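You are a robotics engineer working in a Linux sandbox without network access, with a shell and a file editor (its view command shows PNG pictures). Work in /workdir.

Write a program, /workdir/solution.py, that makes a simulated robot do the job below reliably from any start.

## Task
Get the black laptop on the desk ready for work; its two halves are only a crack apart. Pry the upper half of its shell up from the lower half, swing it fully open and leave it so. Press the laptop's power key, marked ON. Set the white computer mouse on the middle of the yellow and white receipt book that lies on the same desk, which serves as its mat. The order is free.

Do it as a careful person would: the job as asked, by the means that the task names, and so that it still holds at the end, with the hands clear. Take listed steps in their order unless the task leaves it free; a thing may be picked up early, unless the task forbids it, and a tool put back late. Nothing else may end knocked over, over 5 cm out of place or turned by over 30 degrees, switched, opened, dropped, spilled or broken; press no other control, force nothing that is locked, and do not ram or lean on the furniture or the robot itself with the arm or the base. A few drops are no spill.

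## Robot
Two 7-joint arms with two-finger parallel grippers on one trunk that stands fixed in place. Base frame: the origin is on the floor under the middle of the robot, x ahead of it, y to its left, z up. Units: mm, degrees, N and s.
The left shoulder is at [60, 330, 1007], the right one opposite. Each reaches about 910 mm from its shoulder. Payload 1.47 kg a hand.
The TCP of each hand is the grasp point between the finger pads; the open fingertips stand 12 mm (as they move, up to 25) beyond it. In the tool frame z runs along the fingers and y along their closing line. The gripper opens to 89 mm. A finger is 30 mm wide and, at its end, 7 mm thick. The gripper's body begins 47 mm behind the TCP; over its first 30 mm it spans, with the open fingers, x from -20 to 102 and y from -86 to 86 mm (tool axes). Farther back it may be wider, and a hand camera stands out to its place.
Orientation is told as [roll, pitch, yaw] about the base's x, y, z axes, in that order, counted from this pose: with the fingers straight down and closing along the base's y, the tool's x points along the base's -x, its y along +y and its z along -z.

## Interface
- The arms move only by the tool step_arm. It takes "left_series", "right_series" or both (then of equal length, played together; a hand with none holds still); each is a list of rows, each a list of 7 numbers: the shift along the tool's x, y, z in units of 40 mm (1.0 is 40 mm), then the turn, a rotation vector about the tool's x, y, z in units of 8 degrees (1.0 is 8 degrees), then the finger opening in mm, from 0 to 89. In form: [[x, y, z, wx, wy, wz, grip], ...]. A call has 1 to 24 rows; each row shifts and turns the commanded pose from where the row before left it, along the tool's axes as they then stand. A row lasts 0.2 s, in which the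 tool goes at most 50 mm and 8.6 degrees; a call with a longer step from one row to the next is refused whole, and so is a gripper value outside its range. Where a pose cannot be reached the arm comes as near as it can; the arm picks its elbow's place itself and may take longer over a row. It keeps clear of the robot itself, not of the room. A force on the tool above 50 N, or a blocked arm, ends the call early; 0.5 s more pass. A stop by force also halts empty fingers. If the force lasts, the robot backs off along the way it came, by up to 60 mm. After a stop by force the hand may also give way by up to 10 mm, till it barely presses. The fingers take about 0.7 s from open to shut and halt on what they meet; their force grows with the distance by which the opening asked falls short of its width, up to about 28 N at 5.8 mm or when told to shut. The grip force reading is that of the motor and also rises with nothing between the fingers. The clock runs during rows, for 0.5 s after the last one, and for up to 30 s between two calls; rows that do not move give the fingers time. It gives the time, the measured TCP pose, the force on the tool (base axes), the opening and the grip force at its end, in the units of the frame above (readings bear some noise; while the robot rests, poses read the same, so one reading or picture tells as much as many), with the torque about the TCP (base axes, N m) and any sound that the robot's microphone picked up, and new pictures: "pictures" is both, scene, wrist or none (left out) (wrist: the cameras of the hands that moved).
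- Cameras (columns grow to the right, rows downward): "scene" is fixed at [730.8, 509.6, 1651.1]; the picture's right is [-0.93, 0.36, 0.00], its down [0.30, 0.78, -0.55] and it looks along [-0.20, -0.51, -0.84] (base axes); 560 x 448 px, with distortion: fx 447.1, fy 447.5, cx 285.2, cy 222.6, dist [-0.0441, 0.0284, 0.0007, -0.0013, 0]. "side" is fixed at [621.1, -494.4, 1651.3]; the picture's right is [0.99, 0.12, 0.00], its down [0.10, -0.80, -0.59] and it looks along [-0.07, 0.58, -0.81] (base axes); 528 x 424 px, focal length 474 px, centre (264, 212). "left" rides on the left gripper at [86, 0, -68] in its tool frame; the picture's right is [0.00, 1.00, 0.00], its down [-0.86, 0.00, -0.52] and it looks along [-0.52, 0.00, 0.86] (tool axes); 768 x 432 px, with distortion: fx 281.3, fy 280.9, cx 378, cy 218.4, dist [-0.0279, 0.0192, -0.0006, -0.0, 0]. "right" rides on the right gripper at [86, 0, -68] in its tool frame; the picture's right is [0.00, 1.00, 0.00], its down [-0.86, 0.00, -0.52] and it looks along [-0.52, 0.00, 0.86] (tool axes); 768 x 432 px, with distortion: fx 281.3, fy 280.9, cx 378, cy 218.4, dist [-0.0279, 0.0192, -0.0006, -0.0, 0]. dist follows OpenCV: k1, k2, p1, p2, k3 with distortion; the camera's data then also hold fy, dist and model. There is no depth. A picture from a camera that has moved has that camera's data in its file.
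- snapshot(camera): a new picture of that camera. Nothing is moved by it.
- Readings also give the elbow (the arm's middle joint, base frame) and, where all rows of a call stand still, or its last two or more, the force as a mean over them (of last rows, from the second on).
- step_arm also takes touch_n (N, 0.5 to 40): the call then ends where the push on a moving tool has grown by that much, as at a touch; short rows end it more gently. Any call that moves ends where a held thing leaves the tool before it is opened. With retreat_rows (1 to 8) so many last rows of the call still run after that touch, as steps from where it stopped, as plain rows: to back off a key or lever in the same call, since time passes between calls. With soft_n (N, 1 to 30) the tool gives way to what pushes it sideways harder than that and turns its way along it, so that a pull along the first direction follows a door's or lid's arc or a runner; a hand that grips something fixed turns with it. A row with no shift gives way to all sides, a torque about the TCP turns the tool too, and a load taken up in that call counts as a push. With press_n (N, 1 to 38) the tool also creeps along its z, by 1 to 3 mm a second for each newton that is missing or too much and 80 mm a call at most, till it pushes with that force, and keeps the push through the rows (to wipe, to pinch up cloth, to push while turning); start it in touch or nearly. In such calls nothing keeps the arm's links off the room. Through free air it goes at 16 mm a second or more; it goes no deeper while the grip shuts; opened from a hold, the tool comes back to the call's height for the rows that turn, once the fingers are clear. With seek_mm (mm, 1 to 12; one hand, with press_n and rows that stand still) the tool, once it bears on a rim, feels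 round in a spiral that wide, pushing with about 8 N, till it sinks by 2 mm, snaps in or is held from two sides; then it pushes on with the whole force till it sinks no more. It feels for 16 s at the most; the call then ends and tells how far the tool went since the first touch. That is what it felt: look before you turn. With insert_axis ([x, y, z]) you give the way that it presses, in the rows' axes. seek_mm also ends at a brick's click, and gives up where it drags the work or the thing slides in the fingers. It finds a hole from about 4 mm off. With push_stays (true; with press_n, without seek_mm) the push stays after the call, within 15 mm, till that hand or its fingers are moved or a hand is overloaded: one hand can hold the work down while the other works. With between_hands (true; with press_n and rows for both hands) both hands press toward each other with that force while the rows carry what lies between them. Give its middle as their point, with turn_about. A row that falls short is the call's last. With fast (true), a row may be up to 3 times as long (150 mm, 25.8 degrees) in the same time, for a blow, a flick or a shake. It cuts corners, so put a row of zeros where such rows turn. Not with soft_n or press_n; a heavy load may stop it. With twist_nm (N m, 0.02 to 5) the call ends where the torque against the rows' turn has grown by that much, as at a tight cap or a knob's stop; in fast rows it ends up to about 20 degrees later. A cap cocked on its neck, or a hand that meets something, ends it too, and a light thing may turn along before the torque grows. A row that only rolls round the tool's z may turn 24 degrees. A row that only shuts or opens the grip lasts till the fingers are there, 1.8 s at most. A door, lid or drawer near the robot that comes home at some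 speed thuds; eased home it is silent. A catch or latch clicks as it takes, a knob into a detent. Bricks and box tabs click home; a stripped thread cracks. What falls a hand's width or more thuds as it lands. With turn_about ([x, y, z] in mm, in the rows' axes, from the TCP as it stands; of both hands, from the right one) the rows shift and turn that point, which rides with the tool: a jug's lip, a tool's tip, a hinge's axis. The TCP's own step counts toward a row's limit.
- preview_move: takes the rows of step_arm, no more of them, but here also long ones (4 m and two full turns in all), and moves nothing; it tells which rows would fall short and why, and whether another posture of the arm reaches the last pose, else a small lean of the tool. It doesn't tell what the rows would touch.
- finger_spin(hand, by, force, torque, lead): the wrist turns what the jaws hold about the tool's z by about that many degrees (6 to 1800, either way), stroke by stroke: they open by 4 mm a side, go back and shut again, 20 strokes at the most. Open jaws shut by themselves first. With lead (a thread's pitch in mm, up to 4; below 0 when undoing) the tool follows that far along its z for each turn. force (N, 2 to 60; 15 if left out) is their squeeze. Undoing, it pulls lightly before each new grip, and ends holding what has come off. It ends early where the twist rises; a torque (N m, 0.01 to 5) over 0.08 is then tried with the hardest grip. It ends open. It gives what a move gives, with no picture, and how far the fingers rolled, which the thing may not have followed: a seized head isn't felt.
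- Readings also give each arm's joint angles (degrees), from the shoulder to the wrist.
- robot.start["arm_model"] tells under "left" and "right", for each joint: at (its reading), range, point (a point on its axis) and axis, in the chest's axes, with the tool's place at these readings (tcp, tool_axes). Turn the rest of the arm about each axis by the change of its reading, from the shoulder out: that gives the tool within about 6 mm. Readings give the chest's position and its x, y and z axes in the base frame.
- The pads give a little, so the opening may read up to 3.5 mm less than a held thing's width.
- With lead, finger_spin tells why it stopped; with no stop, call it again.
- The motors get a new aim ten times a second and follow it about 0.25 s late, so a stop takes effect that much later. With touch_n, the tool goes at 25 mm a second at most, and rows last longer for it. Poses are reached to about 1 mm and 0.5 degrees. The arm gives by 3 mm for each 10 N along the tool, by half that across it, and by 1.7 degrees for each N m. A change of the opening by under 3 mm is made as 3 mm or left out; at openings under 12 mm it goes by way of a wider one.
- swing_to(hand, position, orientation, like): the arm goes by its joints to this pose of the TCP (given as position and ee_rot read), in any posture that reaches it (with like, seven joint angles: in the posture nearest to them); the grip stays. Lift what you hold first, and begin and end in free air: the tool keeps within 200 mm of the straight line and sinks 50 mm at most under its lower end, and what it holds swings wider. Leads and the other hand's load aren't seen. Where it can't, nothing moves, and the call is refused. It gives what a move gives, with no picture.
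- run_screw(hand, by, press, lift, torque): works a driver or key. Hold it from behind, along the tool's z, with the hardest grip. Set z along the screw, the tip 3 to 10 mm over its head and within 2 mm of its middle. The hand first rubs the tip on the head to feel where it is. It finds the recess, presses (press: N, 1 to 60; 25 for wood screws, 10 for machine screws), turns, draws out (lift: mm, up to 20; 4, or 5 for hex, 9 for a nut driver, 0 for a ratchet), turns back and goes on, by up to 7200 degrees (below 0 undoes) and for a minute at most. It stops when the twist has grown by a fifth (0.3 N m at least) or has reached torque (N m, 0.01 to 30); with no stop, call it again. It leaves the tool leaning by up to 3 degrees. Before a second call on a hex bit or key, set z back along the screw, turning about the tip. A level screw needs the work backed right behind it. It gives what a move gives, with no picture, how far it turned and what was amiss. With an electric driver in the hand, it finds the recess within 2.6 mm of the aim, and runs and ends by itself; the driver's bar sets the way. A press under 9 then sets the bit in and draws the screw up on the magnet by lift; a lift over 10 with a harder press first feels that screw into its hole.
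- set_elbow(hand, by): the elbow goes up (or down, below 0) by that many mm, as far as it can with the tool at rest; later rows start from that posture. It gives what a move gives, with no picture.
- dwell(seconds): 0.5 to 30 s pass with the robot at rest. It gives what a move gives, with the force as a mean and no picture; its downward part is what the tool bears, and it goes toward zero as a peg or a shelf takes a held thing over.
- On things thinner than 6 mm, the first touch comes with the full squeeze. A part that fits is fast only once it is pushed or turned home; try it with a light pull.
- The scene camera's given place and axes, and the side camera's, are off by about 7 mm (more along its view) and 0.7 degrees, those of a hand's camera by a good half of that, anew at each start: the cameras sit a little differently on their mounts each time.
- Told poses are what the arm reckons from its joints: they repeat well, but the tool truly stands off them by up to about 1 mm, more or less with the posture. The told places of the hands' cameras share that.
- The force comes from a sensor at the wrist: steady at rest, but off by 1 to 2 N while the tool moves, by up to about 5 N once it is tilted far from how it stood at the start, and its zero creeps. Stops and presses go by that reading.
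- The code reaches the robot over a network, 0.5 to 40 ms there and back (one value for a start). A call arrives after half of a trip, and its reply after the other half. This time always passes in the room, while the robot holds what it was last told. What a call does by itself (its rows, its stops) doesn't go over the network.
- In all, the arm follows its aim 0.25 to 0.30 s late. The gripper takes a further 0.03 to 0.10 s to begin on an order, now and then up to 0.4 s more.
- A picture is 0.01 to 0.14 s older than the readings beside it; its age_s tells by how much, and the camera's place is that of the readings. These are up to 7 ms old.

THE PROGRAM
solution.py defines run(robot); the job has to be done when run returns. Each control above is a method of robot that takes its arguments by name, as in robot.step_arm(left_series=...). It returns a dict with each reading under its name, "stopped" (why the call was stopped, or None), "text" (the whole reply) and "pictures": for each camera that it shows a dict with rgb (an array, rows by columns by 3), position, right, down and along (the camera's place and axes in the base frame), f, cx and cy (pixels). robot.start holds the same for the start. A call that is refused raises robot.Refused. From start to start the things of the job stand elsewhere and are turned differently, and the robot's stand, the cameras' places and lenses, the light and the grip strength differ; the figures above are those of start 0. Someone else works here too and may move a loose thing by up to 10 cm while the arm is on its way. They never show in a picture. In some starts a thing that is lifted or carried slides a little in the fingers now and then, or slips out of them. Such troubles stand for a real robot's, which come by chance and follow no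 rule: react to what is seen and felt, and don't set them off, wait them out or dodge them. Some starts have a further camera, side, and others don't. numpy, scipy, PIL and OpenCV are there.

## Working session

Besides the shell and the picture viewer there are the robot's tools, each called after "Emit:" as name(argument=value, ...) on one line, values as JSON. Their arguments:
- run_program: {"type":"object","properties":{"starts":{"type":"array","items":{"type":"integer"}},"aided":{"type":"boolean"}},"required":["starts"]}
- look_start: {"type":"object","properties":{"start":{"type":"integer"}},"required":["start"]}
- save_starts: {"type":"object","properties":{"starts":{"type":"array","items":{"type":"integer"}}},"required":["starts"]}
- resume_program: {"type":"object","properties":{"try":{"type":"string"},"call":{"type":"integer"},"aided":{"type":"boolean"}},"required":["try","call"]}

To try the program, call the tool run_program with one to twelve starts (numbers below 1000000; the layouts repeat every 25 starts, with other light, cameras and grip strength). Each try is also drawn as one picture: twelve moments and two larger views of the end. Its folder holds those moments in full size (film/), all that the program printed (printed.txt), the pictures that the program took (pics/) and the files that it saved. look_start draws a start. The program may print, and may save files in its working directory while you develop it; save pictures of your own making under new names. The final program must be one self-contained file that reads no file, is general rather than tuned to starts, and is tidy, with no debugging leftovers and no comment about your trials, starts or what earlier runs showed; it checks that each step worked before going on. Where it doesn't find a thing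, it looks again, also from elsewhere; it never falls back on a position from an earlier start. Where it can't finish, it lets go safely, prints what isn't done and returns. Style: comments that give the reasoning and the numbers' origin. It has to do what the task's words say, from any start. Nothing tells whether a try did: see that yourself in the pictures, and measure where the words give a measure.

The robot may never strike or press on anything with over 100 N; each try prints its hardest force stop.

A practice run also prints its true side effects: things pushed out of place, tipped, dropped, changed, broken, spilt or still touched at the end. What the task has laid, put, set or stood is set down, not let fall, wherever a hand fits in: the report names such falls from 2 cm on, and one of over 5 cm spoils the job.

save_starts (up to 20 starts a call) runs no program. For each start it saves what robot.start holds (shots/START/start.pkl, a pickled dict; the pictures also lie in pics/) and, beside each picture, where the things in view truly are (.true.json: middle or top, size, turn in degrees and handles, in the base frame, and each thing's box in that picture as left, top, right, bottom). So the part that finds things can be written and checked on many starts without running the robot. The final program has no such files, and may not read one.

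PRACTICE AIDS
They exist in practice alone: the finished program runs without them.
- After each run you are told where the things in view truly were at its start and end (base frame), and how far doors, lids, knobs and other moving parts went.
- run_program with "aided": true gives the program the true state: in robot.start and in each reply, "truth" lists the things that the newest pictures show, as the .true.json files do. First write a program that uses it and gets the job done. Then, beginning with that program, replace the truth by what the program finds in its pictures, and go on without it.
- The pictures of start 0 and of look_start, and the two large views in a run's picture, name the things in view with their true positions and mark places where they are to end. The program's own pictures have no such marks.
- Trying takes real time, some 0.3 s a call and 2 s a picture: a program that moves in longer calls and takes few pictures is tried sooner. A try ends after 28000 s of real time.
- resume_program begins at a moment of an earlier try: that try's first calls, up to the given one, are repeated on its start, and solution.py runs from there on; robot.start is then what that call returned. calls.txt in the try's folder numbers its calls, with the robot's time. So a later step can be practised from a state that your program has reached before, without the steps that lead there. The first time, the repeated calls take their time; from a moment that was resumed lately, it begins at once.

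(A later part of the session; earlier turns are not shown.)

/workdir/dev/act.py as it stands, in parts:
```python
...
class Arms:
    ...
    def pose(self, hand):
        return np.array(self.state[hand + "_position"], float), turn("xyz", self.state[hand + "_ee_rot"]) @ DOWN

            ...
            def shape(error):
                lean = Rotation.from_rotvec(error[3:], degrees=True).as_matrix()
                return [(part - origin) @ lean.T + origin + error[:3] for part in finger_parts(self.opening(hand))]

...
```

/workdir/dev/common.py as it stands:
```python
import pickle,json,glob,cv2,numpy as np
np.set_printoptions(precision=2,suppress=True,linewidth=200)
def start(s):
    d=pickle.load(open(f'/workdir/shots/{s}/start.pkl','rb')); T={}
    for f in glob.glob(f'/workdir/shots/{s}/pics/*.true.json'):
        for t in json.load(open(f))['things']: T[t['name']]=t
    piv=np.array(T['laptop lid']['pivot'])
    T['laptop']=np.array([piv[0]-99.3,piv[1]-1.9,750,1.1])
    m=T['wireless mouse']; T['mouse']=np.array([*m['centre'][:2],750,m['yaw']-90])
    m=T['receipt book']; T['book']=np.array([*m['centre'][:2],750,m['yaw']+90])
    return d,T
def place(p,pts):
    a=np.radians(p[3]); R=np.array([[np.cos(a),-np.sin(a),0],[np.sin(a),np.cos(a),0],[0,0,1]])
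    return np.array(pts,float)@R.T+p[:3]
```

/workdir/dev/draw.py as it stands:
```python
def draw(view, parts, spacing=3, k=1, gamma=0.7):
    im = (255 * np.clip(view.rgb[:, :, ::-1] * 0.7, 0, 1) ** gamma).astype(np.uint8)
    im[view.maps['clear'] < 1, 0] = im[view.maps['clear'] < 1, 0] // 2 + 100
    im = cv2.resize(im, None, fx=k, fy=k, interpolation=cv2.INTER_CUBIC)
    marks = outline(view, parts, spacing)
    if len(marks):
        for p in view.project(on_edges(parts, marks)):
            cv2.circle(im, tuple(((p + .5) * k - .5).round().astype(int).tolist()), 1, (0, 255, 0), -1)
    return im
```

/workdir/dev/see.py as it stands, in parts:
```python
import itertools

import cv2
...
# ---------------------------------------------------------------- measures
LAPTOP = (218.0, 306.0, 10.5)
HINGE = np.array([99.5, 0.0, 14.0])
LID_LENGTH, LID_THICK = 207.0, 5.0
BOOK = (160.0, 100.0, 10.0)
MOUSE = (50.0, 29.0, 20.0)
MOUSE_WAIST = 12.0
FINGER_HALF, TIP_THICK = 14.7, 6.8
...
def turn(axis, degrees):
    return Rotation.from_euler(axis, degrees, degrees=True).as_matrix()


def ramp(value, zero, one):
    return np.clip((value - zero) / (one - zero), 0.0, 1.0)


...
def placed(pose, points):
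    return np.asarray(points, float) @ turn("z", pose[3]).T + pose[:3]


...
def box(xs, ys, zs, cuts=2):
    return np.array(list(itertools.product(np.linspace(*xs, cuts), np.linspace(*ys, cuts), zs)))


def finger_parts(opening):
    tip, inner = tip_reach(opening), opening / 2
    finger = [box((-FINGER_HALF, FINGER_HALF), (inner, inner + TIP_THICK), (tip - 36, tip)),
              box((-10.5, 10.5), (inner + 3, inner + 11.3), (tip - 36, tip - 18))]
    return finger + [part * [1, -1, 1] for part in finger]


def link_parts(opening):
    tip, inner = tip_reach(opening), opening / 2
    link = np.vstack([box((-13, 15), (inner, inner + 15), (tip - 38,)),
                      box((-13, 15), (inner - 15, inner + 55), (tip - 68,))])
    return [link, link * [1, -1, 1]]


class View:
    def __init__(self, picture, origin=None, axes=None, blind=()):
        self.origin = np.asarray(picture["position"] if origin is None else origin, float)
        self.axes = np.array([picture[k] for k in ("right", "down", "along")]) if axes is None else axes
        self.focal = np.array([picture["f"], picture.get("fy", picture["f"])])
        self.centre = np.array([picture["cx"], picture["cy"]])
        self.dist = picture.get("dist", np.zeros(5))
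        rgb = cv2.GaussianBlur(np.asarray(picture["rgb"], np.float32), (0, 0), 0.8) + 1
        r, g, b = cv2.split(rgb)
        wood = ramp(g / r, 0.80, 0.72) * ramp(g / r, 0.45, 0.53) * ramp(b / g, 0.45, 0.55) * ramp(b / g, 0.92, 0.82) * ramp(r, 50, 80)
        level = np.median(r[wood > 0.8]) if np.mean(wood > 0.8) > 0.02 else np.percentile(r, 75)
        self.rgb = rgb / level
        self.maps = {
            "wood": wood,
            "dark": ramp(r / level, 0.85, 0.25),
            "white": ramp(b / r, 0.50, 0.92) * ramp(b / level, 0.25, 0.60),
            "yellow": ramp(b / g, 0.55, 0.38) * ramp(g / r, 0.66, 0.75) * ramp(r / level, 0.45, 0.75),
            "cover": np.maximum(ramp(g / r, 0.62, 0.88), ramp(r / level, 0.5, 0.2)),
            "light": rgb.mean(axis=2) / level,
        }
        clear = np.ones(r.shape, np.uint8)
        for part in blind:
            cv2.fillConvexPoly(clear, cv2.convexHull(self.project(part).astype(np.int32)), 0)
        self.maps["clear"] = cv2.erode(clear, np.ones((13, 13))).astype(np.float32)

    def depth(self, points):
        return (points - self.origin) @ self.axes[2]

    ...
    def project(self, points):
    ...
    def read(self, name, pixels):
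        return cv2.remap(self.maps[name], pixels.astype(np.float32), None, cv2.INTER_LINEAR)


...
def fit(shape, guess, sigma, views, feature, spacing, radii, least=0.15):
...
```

```bash
cd /workdir; sed -n 7,28p runs/010_start15/printed.txt | cut -c1-200
```

```text
   v01 laptop [719.5 -64.  750.    1.1  10. ]
   q right [ 39.  24. -16. 156.   0. -67.  97.]
   q left [ 45.  22.   2. 144.  34. -48.  80.]
   v03 laptop [719.5 -64.  750.    1.1  10. ]
deck [-0.3 -0.4  0.2]
held [ 1.1 -1.3 -0.3] [-9.8  5.3 29.7] [721.5 -65.  750.    1.1   9.9]
  a 21.0 push 11.1 [ 1.3 -1.  -3.3] [ 2.2 -2.3 -0.4] [-7.5  3.4 28.8] [722.5 -66.1 750.    1.2  21.8]
  a 37.0 push 11.4 [-0.1 -1.1 -4.2] [ 4.  -3.1 -0.2] [-4.9  2.2 28.8] [724.5 -66.  750.    1.7  36. ]
  a 53.0 push 11.4 [-1.  -0.1 -4.3] [ 6.1 -3.5 -0.4] [-2.3  0.7 30.1] [728.6 -64.8 750.    2.2  49.9]
  a 69.0 push 11.1 [-2.   2.3 -2.3] [ 7.8 -3.7 -0.3] [ 1.9 -0.9 29.5] [730.7 -64.  750.    3.4  64.5]
  a 85.0 push 11.0 [-3.2  4.2  1.4] [ 7.8 -3.7 -0.3] [ 2.2 -1.  29.1] [730.7 -64.  750.    3.4  80.6]
  a 86.0 push 11.1 [-2.8  4.4  1.6] [ 7.8 -3.7 -0.3] [ 2.3 -1.  29.3] [730.7 -64.  750.    3.4  81.7]
  a 86.6 push 10.9 [-3.1  4.5  1.7] [ 7.9 -3.7 -0.3] [ 2.3 -1.1 29.2] [730.7 -64.  750.    3.4  82.3]
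  a 99.8 push 13.7 [-3.2  4.8  5.9] [ 8.3 -4.  -0.4] [ 4.4 -2.1 28.3] [732.7 -63.  750.    3.4  95. ]
  a 100.4 push 16.6 [-3.9  5.1  6.6] [ 8.8 -4.3 -0.5] [ 4.3 -1.8 29.3] [733.7 -63.9 750.    4.   95. ]
  a 101.0 push 20.5 [-5.8  5.1  6.9] [ 8.7 -4.3 -0.5] [ 4.4 -1.8 29.1] [733.7 -63.9 750.    4.   95. ]
   q right [ -2. -15.  18. 152.  -9.   2.  17.]
[733.7 -63.9 750.    4.   95. ]
[ 9.  -4.3 -0.3] [ 7.6 -4.  21.5] [733.7 -63.9 750.    4.   95. ]
[ 6.8 -3.3 -0.2] [ 6.3 -3.2 14.2] [731.7 -62.  750.    3.4  95. ]
[ 4.6 -2.4 -0. ] [ 4.2 -3.   8.9] [731.7 -62.  750.    3.4  95. ]
   q left [ -0. -15.  17. 152.  -9.   3.  17.]
```

```bash
cd /workdir; cat > dev/vw.py <<'E'
import sys; sys.path.insert(0,'/workdir/dev')
from common import *
exec(open('/workdir/dev/see.py').read()); exec(open('/workdir/dev/draw.py').read())
def load(run,i):
    d=pickle.load(open(glob.glob(f'/workdir/runs/{run}*/v{i:02d}.pkl')[0] if isinstance(i,int) else i,'rb'))
    p,R=d['tool']; blind=[x@R.T+p for x in finger_parts(d['opening'])+link_parts(d['opening'])]
    v=View(d['pic'],d['origin'],d['axes'],blind); v.d=d; v.true=d['true']; return v
def sheet(ims,cols=2,name='v'):
    while len(ims)%cols: ims.append(ims[0]*0)
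    cv2.imwrite(f'/workdir/dev/{name}.jpg',np.vstack([np.hstack(ims[i:i+cols]) for i in range(0,len(ims),cols)]),[1,88])
E
python - <<'E'
exec(open('dev/vw.py').read())
ims=[]
for r,i in(('007',0),('007',1),('007',4),('007',5),('007',10),('007',14),('010',9),('010',12)):
    v=load(r,i); ims.append(draw(v,[np.zeros((0,3))]))
sheet(ims)
E
```

```text
(no output)
```

View /workdir/dev/v.jpg

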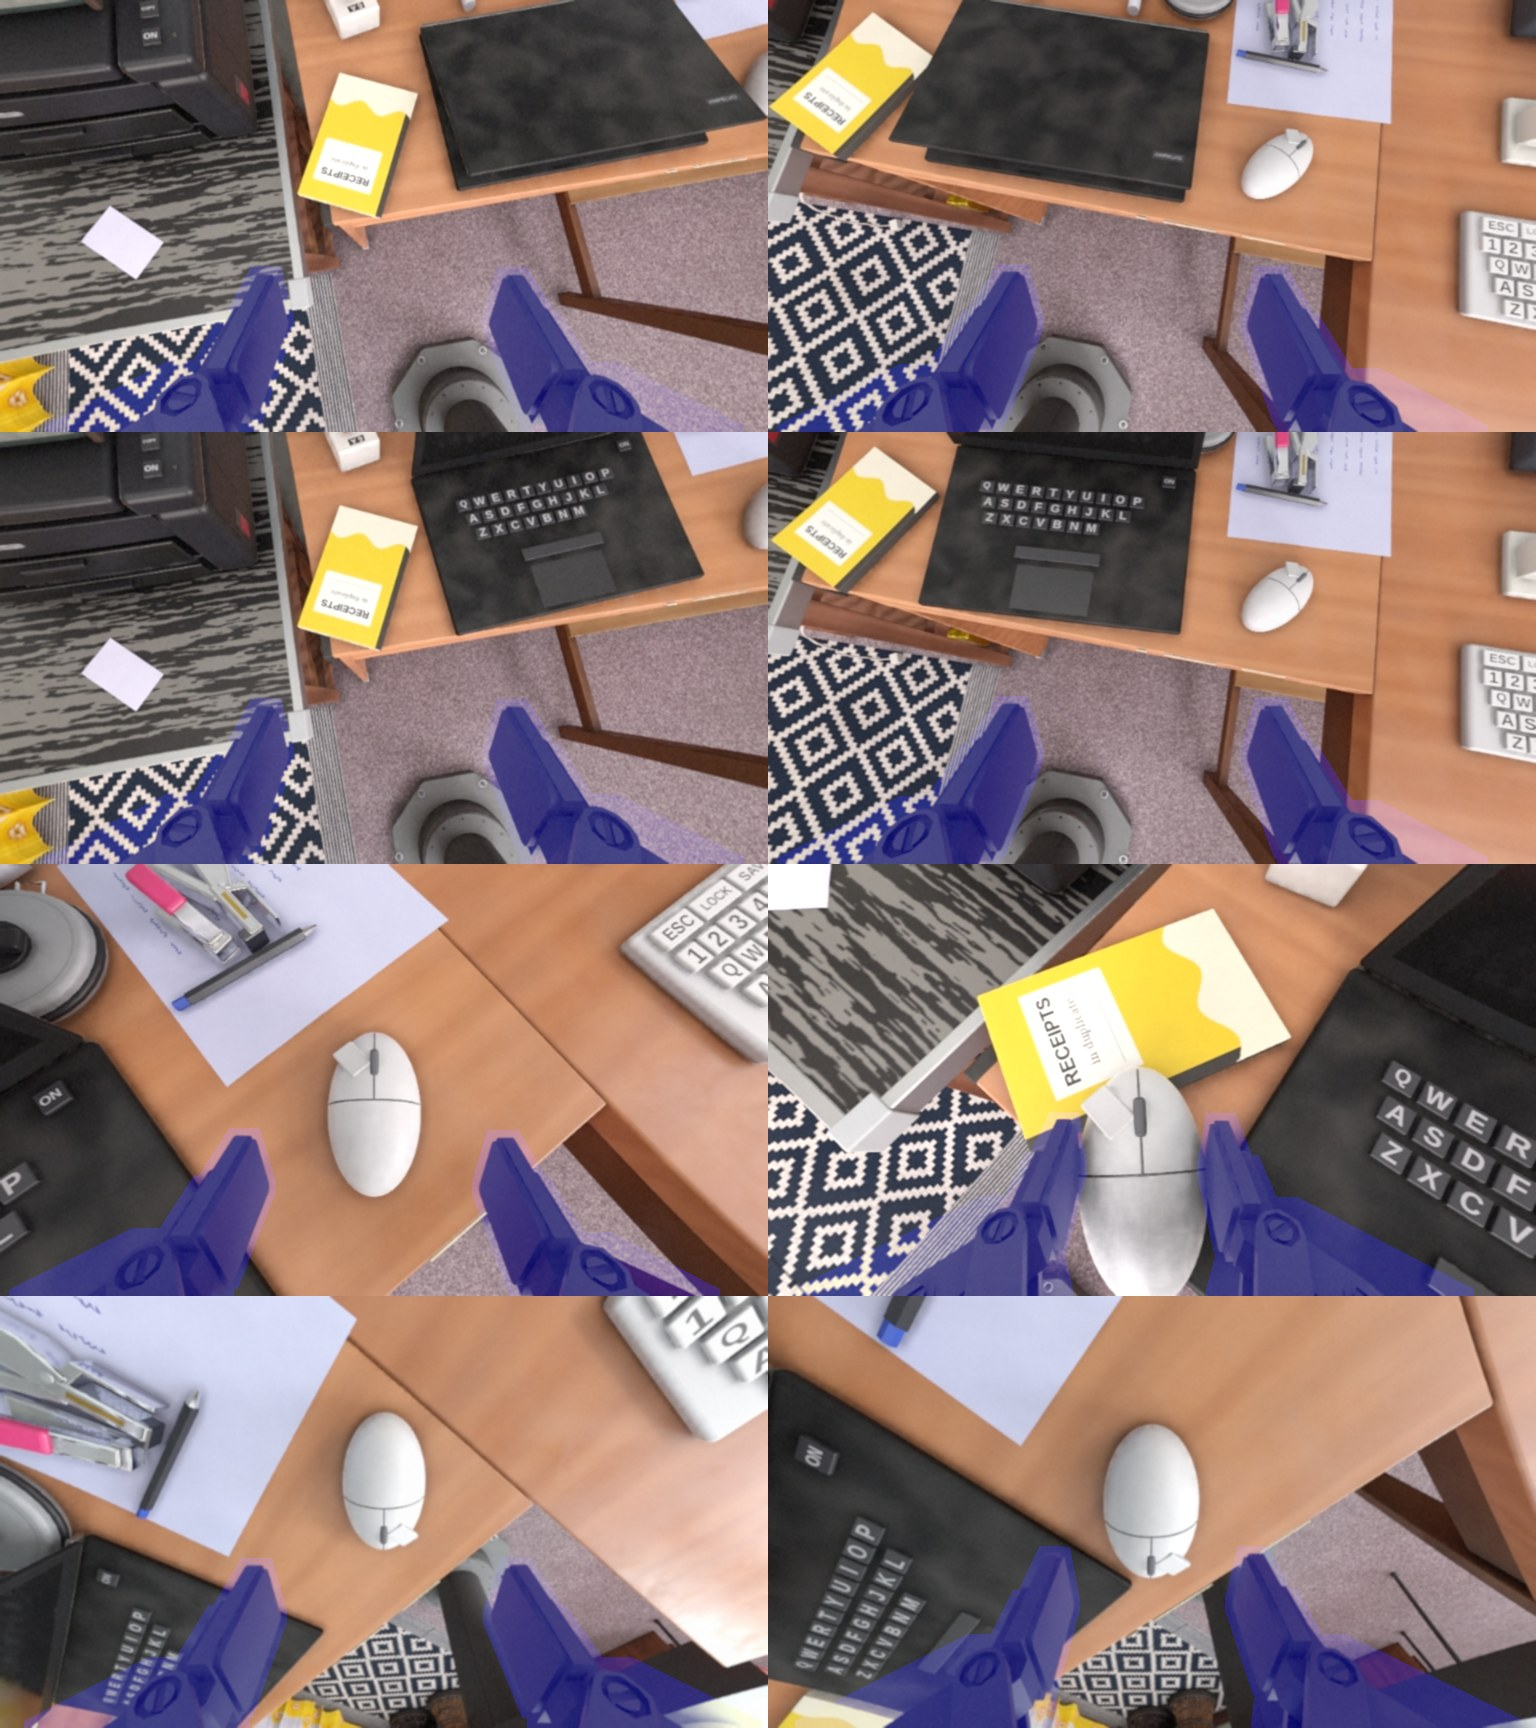

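```bash
cd /workdir; cat > dev/t_dim.py <<'E'
exec(open('dev/vw.py').read())
a,b=np.meshgrid(np.radians(np.arange(0,360,10)),np.radians(np.arange(-40,90,15)))
SPH=np.stack([np.cos(a)*np.cos(b),np.sin(a)*np.cos(b),np.sin(b)],-1).reshape(-1,3)
ims=[]
for r,ids in(('007',(7,8,9,10)),('010',(7,8,9,10)),('010',(12,13,14,15)),('010',(19,20,21,22))):
    vs=[load(r,i) for i in ids]; T=vs[-1].true['mouse']
    sh=lambda p:[placed(p[:4],SPH*p[4:7]+[0,0,p[7]])]
    p,q,n,sp=fit(sh,np.r_[T,50,29,20,12],[1,1,.01,2,5,5,5,5],vs,'white',3,(6,4,3,2,1.5))
    print(r,p-np.r_[T,0,0,0,0],q,n,sp[4:])
def lap(p):
    base=box((-p[5]/2,p[5]/2),(-p[6]/2,p[6]/2),(p[10],p[7]),4); lid=box((-p[8],0),(-p[9]/2,p[9]/2),(0,p[11]),4)@turn('y',p[4]).T+HINGE
    return [placed(p,base),placed(p,lid)]
for r,ids in(('007',(0,1,2,3)),('010',(0,1,2,3)),('007',(4,5,6)),('010',(4,5,6))):
    vs=[load(r,i) for i in ids]; T=vs[-1].true['laptop']
    p,q,n,sp=fit(lap,np.r_[T,218,306,10.5,207,306,0,5],[1,1,.01,1,.01,3,3,.5,3,3,2,2],vs,'dark',6,(6,4,3,2,1.5))
    print(r,(p-np.r_[T,np.zeros(7)]),q,n)
    if r=='007': ims+=[draw(v,lap(p),6) for v in vs[-2:]]
sheet(ims)
v=load('007',4); B=v.true['book']
X,Y=np.meshgrid(np.arange(-100,100,.25),np.arange(70,-70,-.25)); P=placed(B,np.stack([X,Y,X*0+10],-1)); uv=v.project(P).astype(np.float32)
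im=cv2.remap(np.ascontiguousarray(v.d['pic']['rgb'][:,:,::-1]),uv,None,cv2.INTER_CUBIC); im[::40,::4]=0; im[::4,::40]=0
S=cv2.imread('dev/v.jpg'); c=np.zeros((560,1536,3),np.uint8); c[:,:800]=im; cv2.imwrite('dev/v.jpg',np.vstack([S,c]))
E
python dev/t_dim.py
```

```text
007 [ 0.4   0.54 -0.    0.36 49.65 27.78 15.31  8.01] 0.8262411347517731 282 [0.22 0.11 1.25 0.46]
010 [-0.55  0.28 -0.    0.11 49.97 28.04 22.33  7.81] 0.9625468164794008 267 [0.31 0.08 2.01 0.45]
010 [-1.06  0.72 -0.    0.02 50.95 27.85 14.71  9.1 ] 0.8103975535168195 327 [0.19 0.09 1.27 0.26]
010 [-0.66  0.04 -0.   -0.01 51.04 27.89 14.72  8.73] 0.8145896656534954 329 [0.19 0.09 1.33 0.28]
007 [  0.12  -0.41   0.    -0.02  -0.   217.33 308.88  10.47 207.83 302.33   2.02   4.75] 0.7023060796645703 477
010 [ -0.58  -0.27   0.     0.01  -0.   218.2  309.36  10.37 207.32 302.96   3.61   3.82] 0.7061946902654868 565
007 [ -0.18   1.22   0.    -0.39  -0.   217.59 305.76  10.52 207.   305.97   2.45   3.73] 0.7124600638977636 313
010 [ -0.2    0.04   0.     0.17  -0.   217.41 305.2   10.47 207.   305.5    1.12   3.97] 0.7043189368770764 301
```

View /workdir/dev/v.jpg

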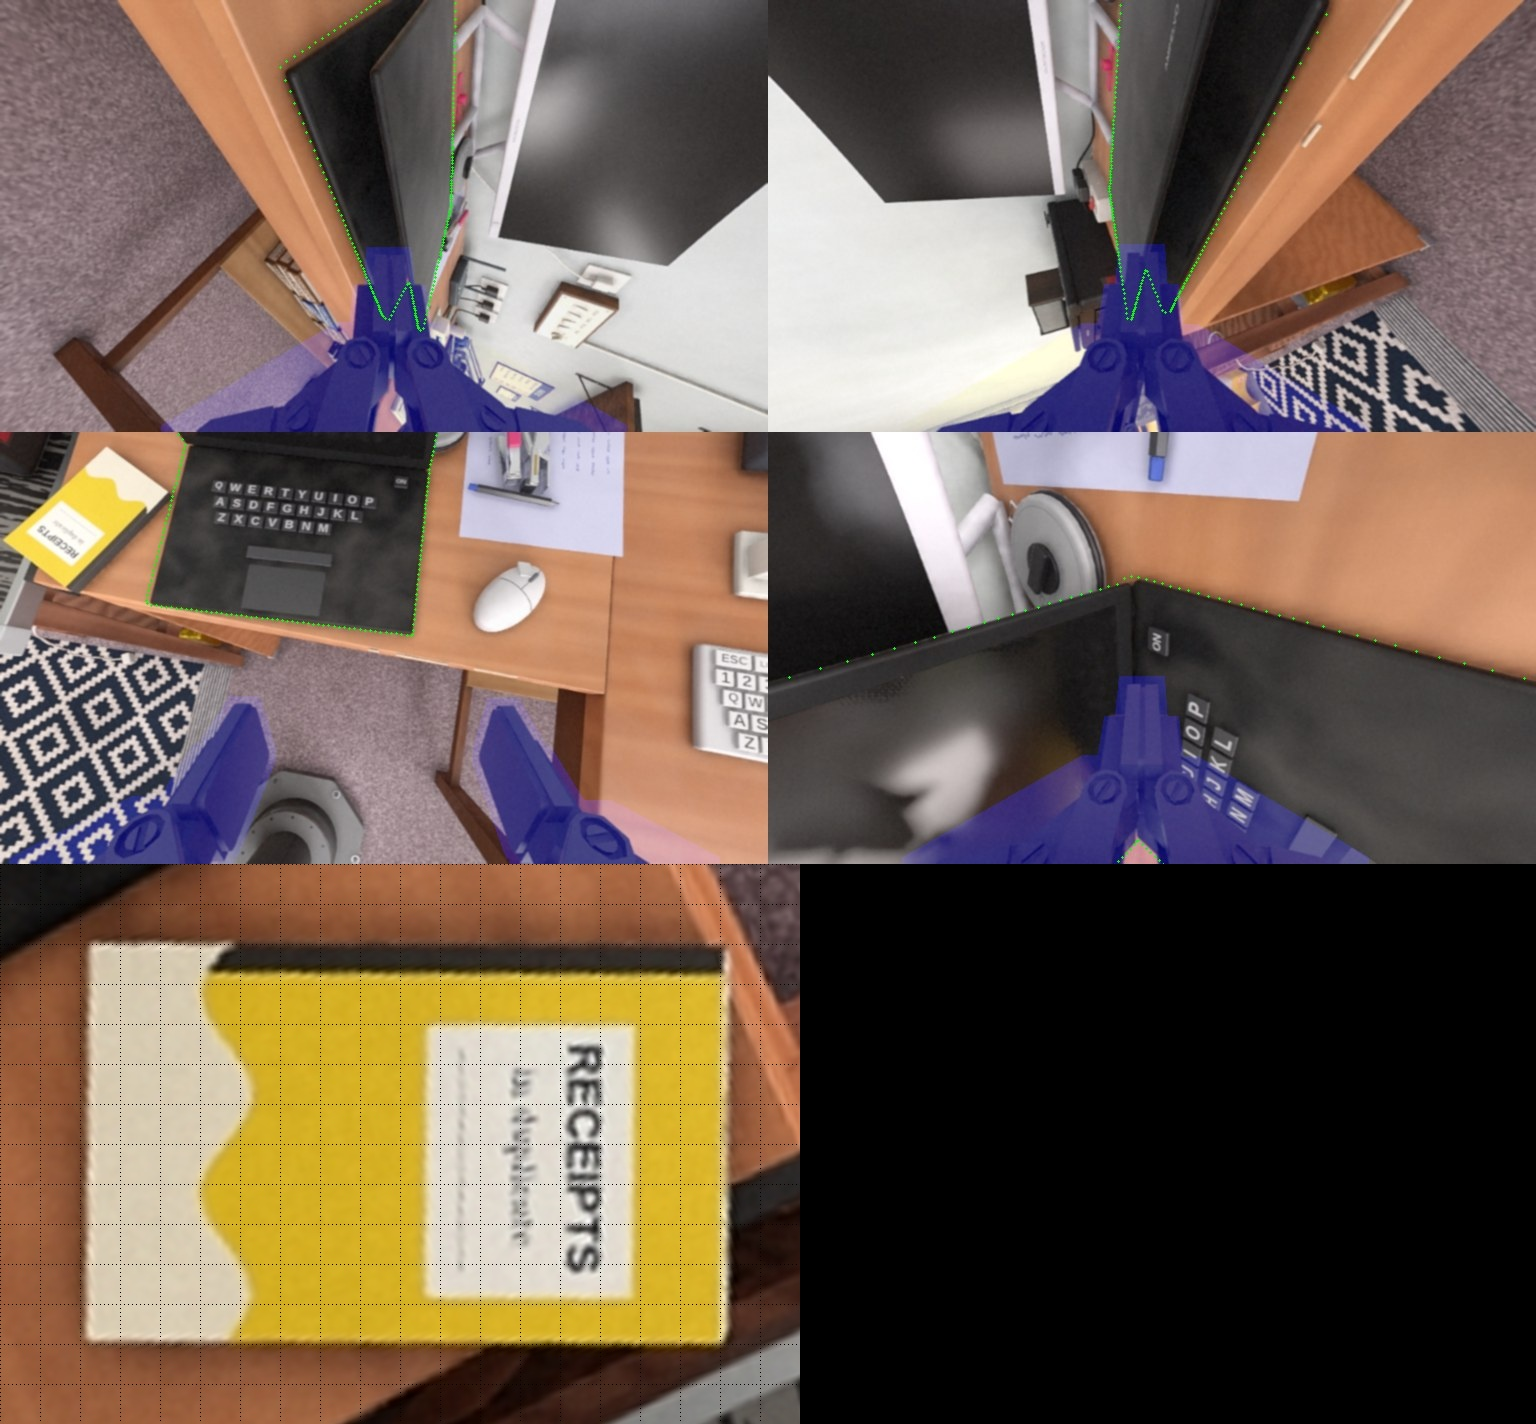

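```bash
cd /workdir; python - <<'E'
s=open('dev/see.py').read()
s=s.replace("import itertools\n","import copy\nimport itertools\n")
s=s.replace("LAPTOP = (218.0, 306.0, 10.5)","LAPTOP = (217.5, 306.0, 10.5)")
s=s.replace("LID_LENGTH, LID_THICK = 207.0, 5.0","LID = (207.0, 304.0, 4.5)")
s=s.replace("MOUSE = (50.0, 29.0, 20.0)\nMOUSE_WAIST = 12.0","MOUSE = (50.5, 28.0, 17.0)\nMOUSE_WAIST = 8.5")
a=s.index("        self.maps = {"); b=s.index("    def depth(")
s=s[:a]+'''        white = ramp(b / r, 0.50, 0.92) * ramp(b / level, 0.25, 0.60)
        yellow = ramp(b / g, 0.55, 0.38) * ramp(g / r, 0.66, 0.75) * ramp(r / level, 0.45, 0.75)
        self.maps = {"wood": wood, "white": white, "yellow": yellow, "cover": np.maximum(white, yellow),
                     "dark": ramp(r / level, 0.85, 0.25), "light": g / level, "clear": np.ones_like(r)}
        self.maps = self.without(blind).maps

    def without(self, parts):
        clear = self.maps["clear"].copy()
        for part in parts:
            hull = cv2.convexHull(self.project(part).astype(np.int32))
            cv2.fillConvexPoly(clear, hull, 0)
            cv2.polylines(clear, [hull], True, 0, 10)
        view = copy.copy(self)
        view.maps = dict(self.maps, clear=clear)
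        return view

'''+s[b:]
open('dev/see.py','w').write(s)
E
cat > dev/find.py <<'E'
CELL = 4.0
AREA = np.stack(np.meshgrid(np.arange(440, 920, CELL), np.arange(-560, 480, CELL), indexing="ij"), axis=-1)


def at_height(points, height):
    return np.concatenate([points, np.full_like(points[..., :1], height)], axis=-1)


def shown(views, name, points, unseen=0.0):
    total, weights = 1e-6 * unseen, 1e-6
    for view in views:
        pixels = view.project(points)
        weight = view.read("clear", pixels) * (view.depth(points) > 0) * (300 / np.linalg.norm(points - view.origin, axis=-1)) ** 4
        total, weights = total + weight * view.read(name, pixels), weights + weight
    return (total / weights).astype(np.float32)


def search(views, floor, rise, patches, yaws, count):
    maps = {name: shown(views, name, at_height(AREA, floor + rise), 0.4) for name, _, _ in patches}
    x, y = np.meshgrid(*[np.arange(-52, 53) * CELL] * 2, indexing="ij")
    scores = np.zeros((len(yaws), *AREA.shape[:2]))
    for score, yaw in zip(scores, yaws):
        along, across, _ = np.moveaxis(np.stack([x, y, 0 * x], axis=-1) @ turn("z", yaw), -1, 0)
        for name, weight, region in patches:
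            mask = region(along, across).astype(np.float32)
            score += weight * cv2.filter2D(maps[name], -1, mask / mask.sum(), borderType=cv2.BORDER_REPLICATE)
    seeds = []
    for _ in range(count):
        k, i, j = np.unravel_index(np.argmax(scores), scores.shape)
        seeds.append(np.array([*AREA[i, j], floor, yaws[k]]))
        scores[:, np.linalg.norm(AREA - AREA[i, j], axis=-1) < 30] = -np.inf
    return seeds


def outside(along, across, size):
    return np.maximum(abs(along) - size[0] / 2, abs(across) - size[1] / 2)


def laptop_parts(pose):
    base = box((-LAPTOP[0] / 2, LAPTOP[0] / 2), (-LAPTOP[1] / 2, LAPTOP[1] / 2), (2, LAPTOP[2]), 4)
    lid = box((-LID[0], 0), (-LID[1] / 2, LID[1] / 2), (0, LID[2]), 4) @ turn("y", pose[4]).T + HINGE
    return [placed(pose, base), placed(pose, lid)]


def mouse_parts(pose):
    around, up = np.meshgrid(np.radians(np.arange(0, 360, 10)), np.radians(np.arange(-20, 90, 20)))
    ball = np.column_stack([(np.cos(around) * np.cos(up)).ravel(), (np.sin(around) * np.cos(up)).ravel(), np.sin(up).ravel()])
    return [placed(pose, ball * MOUSE + [0, 0, MOUSE_WAIST])]


def book_parts(pose):
    return [placed(pose, box((-80, 80), (-50, 43), BOOK[2:], 3)), placed(pose, box((-80, -46), (-45, 50), BOOK[2:]))]


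def laptop_seeds(views, desk):
    patches = [("dark", 1, lambda u, v: outside(u, v, LAPTOP) < 0), ("wood", -1, lambda u, v: outside(u, v, LAPTOP) < 0),
               ("wood", 1, lambda u, v: (abs(outside(u, v, LAPTOP) - 12) < 12) & (u < 100))]
    return [np.append(seed, lid) for seed in search(views, desk, 15, patches, np.arange(-45, 46, 5), 1) for lid in (10, 40, 70, 93)]


def mouse_seeds(views, desk):
    def radius(u, v):
        return np.hypot(u / MOUSE[0], v / MOUSE[1])
    patches = [("white", 2.5, lambda u, v: radius(u, v) < 0.9), ("white", -1, lambda u, v: abs(radius(u, v) - 1.4) < 0.25)]
    return search(views, desk, 14, patches, np.arange(-90, 90, 12), 6)


def book_seeds(views, desk):
    patches = [("yellow", 1, lambda u, v: (outside(u, v, BOOK) < 0) & (u > -45)),
               ("white", 0.5, lambda u, v: (outside(u, v, BOOK) < 0) & (u < -48)),
               ("cover", 1, lambda u, v: outside(u, v, BOOK) < 0), ("cover", -1, lambda u, v: abs(outside(u, v, BOOK) - 8) < 8)]
    return search(views, desk, BOOK[2], patches, np.arange(0, 360, 10), 2)


def share(views, name, pose, half_length, half_width, rise):
    return shown(views, name, placed(pose, box((-half_length, half_length), (-half_width, half_width), (rise,), 12))[None], 0.5).mean()
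E
cat > dev/t_find.py <<'E'
import time
exec(open('dev/vw.py').read()); exec(open('dev/find.py').read())
for r,ids in(('007',(0,1)),('010',(0,1)),('007',(4,5)),('010',(4,5)),('010',(13,14))):
    vs=[load(r,i) for i in ids]; T=vs[-1].true; t=time.time(); print(r,ids)
    for s in laptop_seeds(vs,750):
        p,q,n,sp=fit(laptop_parts,s,[20,20,10,5,15],vs,'dark',8,(25,15,8,4,2,1.5)); print('  L',s-T['laptop'],p-T['laptop'],round(q,2),n,sp)
    for s in book_seeds(vs,750):
        p,q,n,sp=fit(book_parts,s,[10,10,1,8],vs,'cover',5,(10,6,3,2,1.5)); print('  B',s-T['book'],p-T['book'],round(q,2),n,round(share(vs,'yellow',p,75,45,10),2))
    for s in mouse_seeds(vs,750):
        p,q,n,sp=fit(mouse_parts,s,[10,10,1,15],vs,'white',4,(10,6,3,2,1.5)); print('  M',s,p-T['mouse'],round(q,2),n,round(share(vs,'white',p,38,15,18),2))
    print(time.time()-t)
E
python dev/t_find.py | cut -c1-170
```

```text
007 (0, 1)
  L [ 0.48  3.96  0.   -1.13  0.  ] [ 0.69  0.71 -2.76 -0.29 -0.12] 0.87 253 [0.16 0.21 0.3  0.08 0.12]
  L [ 0.48  3.96  0.   -1.13 30.  ] [ 1.93 -1.3  -8.13 -0.22 24.06] 0.47 232 [0.25 0.41 0.87 0.1  2.97]
  L [ 0.48  3.96  0.   -1.13 60.  ] [ 1.16 -0.34 -4.62 -0.25 46.19] 0.56 218 [0.23 0.28 0.72 0.1  0.49]
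  L [ 0.48  3.96  0.   -1.13 83.  ] [ 2.07 -1.68 -8.72 -0.22 79.16] 0.6 202 [ 0.24  0.36  0.82  0.1  13.43]
  B [ 2.  3.  0. -4.] [ 0.62 -0.52  0.03 -0.62] 0.95 172 0.46
  B [ 30. -13.   0. 176.] [ 30.9   -7.76  -0.09 179.58] 0.47 166 0.34
  M [ 672. -312.  750.  -42.] [-1.66  1.14  0.63  0.52] 0.83 88 0.99
  M [ 600. -548.  750.    6.] [ -81.46 -232.18    0.02   47.08] 0.13 67 0.99
  M [ 788. -408.  750.  -18.] [111.12 -89.67   0.01  21.61] 0.14 66 0.99
  M [ 768. -288.  750.   78.] [ 95.1   27.24  -0.02 123.71] 0.29 98 1.0
  M [656. 204. 750.  54.] [-19.11 520.65   0.14 101.78] 0.22 131 0.78
  M [ 628. -560.  750.  -66.] [ -48.91 -242.63   -0.    -28.17] 0.21 53 0.91
1.2943100929260254
010 (0, 1)
  L [ 0.48 -0.04  0.   -1.13  0.  ] [ 1.44  0.5  -1.92 -0.09 -0.35] 0.72 255 [0.2  0.17 0.3  0.08 0.12]
  L [ 0.48 -0.04  0.   -1.13 30.  ] [ 2.38 -0.3  -5.46 -0.21 31.15] 0.33 233 [0.26 0.33 0.74 0.11 0.17]
  L [ 0.48 -0.04  0.   -1.13 60.  ] [ 2.71 -1.02 -6.87 -0.17 50.01] 0.39 214 [0.28 0.4  0.84 0.11 1.11]
  L [ 0.48 -0.04  0.   -1.13 83.  ] [ 2.53 -0.64 -6.11 -0.23 86.31] 0.41 195 [ 0.28  0.38  0.81  0.11 12.1 ]
  B [-2. -1.  0.  0.] [-2.69 -0.07 -0.69 -0.36] 0.67 171 0.46
  B [  2.  35.   0. 180.] [  4.26  33.39  -0.44 179.99] 0.41 167 0.42
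  M [ 684. -380.  750.  -54.] [  0.11   0.65   0.71 179.8 ] 0.91 67 0.98
  M [616. 468. 750.  42.] [-73.07 851.06  -0.14 276.17] 0.25 67 0.93
  M [ 604. -548.  750.    6.] [ -85.09 -168.07    0.04  238.9 ] 0.06 67 1.0
  M [ 768. -288.  750.   78.] [ 84.06  91.21   0.3  316.17] 0.23 102 1.0
  M [ 780. -400.  750.  -54.] [ 93.91 -11.56  -0.04 164.15] 0.17 66 0.98
  M [ 632. -560.  750.  -66.] [ -53.19 -174.41   -0.02  157.31] 0.18 50 0.87
1.2311832904815674
007 (4, 5)
  L [ -0.74   2.95   0.     1.   -85.  ] [ -1.51   3.16   6.37  -0.35 -87.09] 0.48 252 [0.27 0.28 1.08 0.1  0.33]
  L [ -0.74   2.95   0.     1.   -55.  ] [  0.89   0.69  -5.34  -0.5  -59.49] 0.58 224 [0.19 0.25 0.39 0.11 0.21]
  L [ -0.74   2.95   0.     1.   -25.  ] [ 0.94  1.27 -5.99 -0.39 -6.11] 0.84 201 [0.18 0.17 0.18 0.09 2.75]
  L [-0.74  2.95  0.    1.   -2.  ] [ 0.95  1.27 -5.98 -0.38 -5.27] 0.84 201 [0.18 0.17 0.19 0.09 2.41]
  B [ 2.  3.  0. -4.] [ 0.27 -0.65  0.34 -0.62] 0.95 172 0.46
  B [ 30. -13.   0. 176.] [ 30.01  -7.83   0.26 179.43] 0.47 168 0.34
  M [ 672. -312.  750.  -42.] [-1.33  0.86 -0.18  0.64] 0.75 88 0.99
  M [ 604. -548.  750.   -6.] [ -70.76 -233.23    0.03   30.55] 0.06 67 1.0
  M [ 788. -408.  750.  -18.] [116.96 -90.7    0.04  27.03] 0.17 66 1.0
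  M [ 768. -288.  750.   78.] [ 95.16  28.57  -0.01 123.41] 0.26 100 1.0
  M [656. 204. 750.  54.] [-19.01 520.83  -0.15 100.67] 0.19 131 0.79
  M [ 576. -560.  750.   66.] [-100.42 -241.8    -0.02  109.72] 0.2 51 0.88
1.0658988952636719
010 (4, 5)
  L [ -3.68   1.96   0.     1.57 -85.  ] [ -2.44   2.64   8.88   0.38 -97.96] 0.61 190 [0.62 0.71 2.3  0.1  1.51]
  L [ -3.68   1.96   0.     1.57 -55.  ] [  2.15  -0.21  -5.76   0.21 -55.19] 0.5 234 [0.22 0.18 0.22 0.12 0.13]
  L [ -3.68   1.96   0.     1.57 -25.  ] [  2.23  -0.1   -5.84   0.33 -17.44] 0.67 193 [0.22 0.16 0.19 0.1  6.1 ]
  L [-3.68  1.96  0.    1.57 -2.  ] [ 2.22 -0.15 -5.85  0.3  -6.68] 0.69 192 [0.21 0.15 0.19 0.1  4.21]
  B [-2. -1.  0.  0.] [-2.35 -0.06 -0.83 -0.08] 0.81 171 0.45
  B [  2.  31.   0. 180.] [  4.62  31.28  -0.62 179.83] 0.53 167 0.48
  M [ 684. -380.  750.  -54.] [ -0.7    1.13   0.68 180.52] 0.96 67 0.98
  M [616. 468. 750.  42.] [-73.43 850.71  -0.07 276.64] 0.27 67 0.93
  M [ 604. -548.  750.    6.] [ -73.91 -166.5     0.08  228.85] 0.13 67 1.0
  M [ 768. -288.  750.   78.] [ 84.38  94.9   -0.06 317.17] 0.2 103 1.0
  M [ 576. -560.  750.   66.] [-111.03 -172.64   -0.03  306.96] 0.19 48 0.86
  M [ 632. -560.  750.  -66.] [ -53.14 -175.43   -0.02  152.75] 0.22 51 0.86
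1.024596929550171
010 (13, 14)
  L [ -3.68   1.96   0.     1.57 -85.  ] [ -2.64   2.69   9.51   0.34 -96.7 ] 0.57 185 [0.39 0.42 1.37 0.1  0.51]
  L [ -3.68   1.96   0.     1.57 -55.  ] [  1.96  -0.49  -5.44   0.25 -55.35] 0.54 229 [0.23 0.21 0.24 0.13 0.13]
  L [ -3.68   1.96   0.     1.57 -25.  ] [  2.04  -0.28  -5.71   0.41 -15.39] 0.72 191 [0.22 0.16 0.2  0.1  5.16]
  L [-3.68  1.96  0.    1.57 -2.  ] [ 2.11 -0.28 -5.73  0.39 -8.  ] 0.72 190 [0.22 0.16 0.2  0.1  4.58]
  B [-2. -1.  0.  0.] [-2.56 -0.45 -0.64 -0.19] 0.84 171 0.45
  B [ -2.  31.   0. 180.] [  4.48  31.19  -0.57 180.06] 0.56 167 0.48
  M [ 668. -272.  750.  -42.] [ -1.33   1.1    1.2  180.69] 0.67 111 0.98
  M [616. 468. 750.  42.] [-57.27 742.72  -0.01 270.72] 0.28 67 0.93
  M [ 604. -548.  750.    6.] [ -74.87 -274.75    0.09  239.02] 0.12 67 1.0
  M [ 788. -408.  750.  -18.] [ 122.52 -133.33    0.05  213.05] 0.15 66 1.0
  M [ 768. -288.  750.   78.] [100.78 -12.16  -0.05 302.26] 0.18 101 1.0
  M [ 576. -560.  750.   66.] [ -94.17 -280.99   -0.03  297.34] 0.2 50 0.88
1.0384142398834229
```

```bash
cd /workdir; cat >> dev/find.py <<'E'


def power_key(view, laptop):
    label = np.zeros((200, 260), np.float32)
    cv2.ellipse(label, (103, 100), (19, 22), 0, 0, 360, 1, 9)
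    cv2.polylines(label, [np.array([[138, 123], [138, 77], [171, 123], [171, 77]])], False, 1, 9)
    label = cv2.GaussianBlur(cv2.resize(label, None, fx=0.2, fy=0.2, interpolation=cv2.INTER_AREA), (0, 0), 1.0)
    deck = placed(laptop, at_height(np.stack(np.meshgrid(np.arange(100, -100, -0.5), np.arange(150, -150, -0.5), indexing="ij"), -1), KEY_TOP))
    pixels = view.project(deck)
    seen = cv2.erode(view.read("clear", pixels), np.ones(label.shape)) > 0.99
    light = view.read("light", pixels)
    match = cv2.matchTemplate(light, label, cv2.TM_CCOEFF_NORMED)
    i, j = np.array(label.shape) // 2
    match *= seen[i:, j:][:len(match), :match.shape[1]]
    row, column = np.unravel_index(np.argmax(match), match.shape)
    power_key.dbg = light, label, match
    return deck[row + i, column + j], match[row, column]
E
sed -i 's/^BOOK = /KEY_TOP = 12.0\nBOOK = /' dev/see.py
cat > dev/t_key.py <<'E'
exec(open('dev/vw.py').read()); exec(open('dev/find.py').read())
ims=[]
for r in('007','010'):
  for i in (4,5,6):
    v=load(r,i); T=load(r,6).true; k,s=power_key(v,T['laptop']); light,label,match=power_key.dbg
    a,b=np.unravel_index(np.argmax(match),match.shape); m=match.copy(); m[max(a-20,0):a+20,max(b-20,0):b+20]=0
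    print(r,i,k-T['key'],round(s,2),'second',round(m.max(),2))
    ims.append(cv2.resize((255*np.clip(light[a:a+40,b:b+52]/light[a:a+40,b:b+52].max(),0,1)).astype(np.uint8),None,fx=5,fy=5,interpolation=cv2.INTER_NEAREST))
ims.append(cv2.resize((255*label).astype(np.uint8),None,fx=5,fy=5,interpolation=cv2.INTER_NEAREST))
sheet(ims,4)
E
python dev/t_key.py
```

```text
007 4 [-3.27  2.64  2.  ] 0.79 second 0.72
007 5 [-2.07 -0.28  2.  ] 0.81 second 0.72
007 6 [0.39 0.4  2.  ] 0.84 second 0.66
010 4 [-36.49  35.94   2.  ] 0.71 second 0.71
010 5 [-1.28 -0.01  2.  ] 0.76 second 0.7
010 6 [-0.25 -0.45  2.  ] 0.84 second 0.67
```

View /workdir/dev/v.jpg

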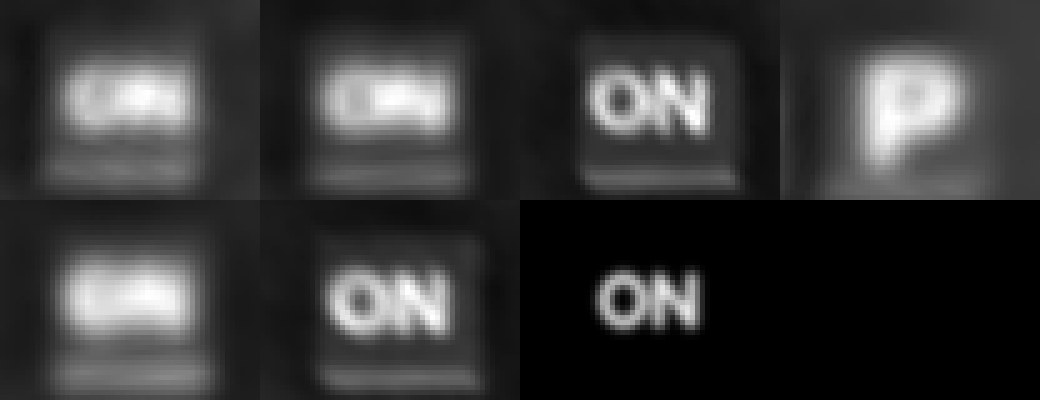

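```bash
cd /workdir; python - <<'E'
s=open('dev/find.py').read()
a=s.index("    label = np.zeros((200"); b=s.index("    deck = placed")
s=s[:a]+'''    label = np.zeros((300, 480), np.float32)
    cv2.rectangle(label, (165, 85), (315, 215), 0.15, -1)
    cv2.ellipse(label, (208, 150), (21, 25), 0, 0, 360, 1, 10)
    cv2.polylines(label, [np.array([[250, 176], [250, 124], [288, 176], [288, 124]])], False, 1, 10)
    blur = 3 * np.linalg.norm(placed(laptop, HINGE * 0.7) - view.origin) / view.focal[0] / 1.5
    label = cv2.GaussianBlur(cv2.resize(label, None, fx=0.2, fy=0.2, interpolation=cv2.INTER_AREA), (0, 0), blur)
'''+s[b:]
s=s.replace("np.ones(label.shape)) > 0.99","np.ones((24, 30))) > 0.99")
open('dev/find.py','w').write(s)
E
python dev/t_key.py
```

```text
007 4 [-3.77  2.61  2.  ] 0.92 second 0.67
007 5 [-2.07 -0.28  2.  ] 0.95 second 0.69
007 6 [0.39 0.4  2.  ] 0.92 second 0.58
010 4 [-82.26  80.78   2.  ] 0.68 second 0.65
010 5 [-1.28 -0.01  2.  ] 0.93 second 0.68
010 6 [-0.75 -0.48  2.  ] 0.93 second 0.58Traceback (most recent call last):
  File "/workdir/dev/t_key.py", line 10, in <module>
    sheet(ims,4)
    ~~~~~^^^^^^^
  File "<string>", line 10, in sheet
    return _nx.concatenate(arrs, 1, dtype=dtype, casting=casting)
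           ~~~~~~~~~~~~~~~^^^^^^^^^^^^^^^^^^^^^^^^^^^^^^^^^^^^^^^
ValueError: all the input array dimensions except for the concatenation axis must match exactly, but along dimension 0, the array at index 0 has size 200 and the array at index 2 has size 300
```

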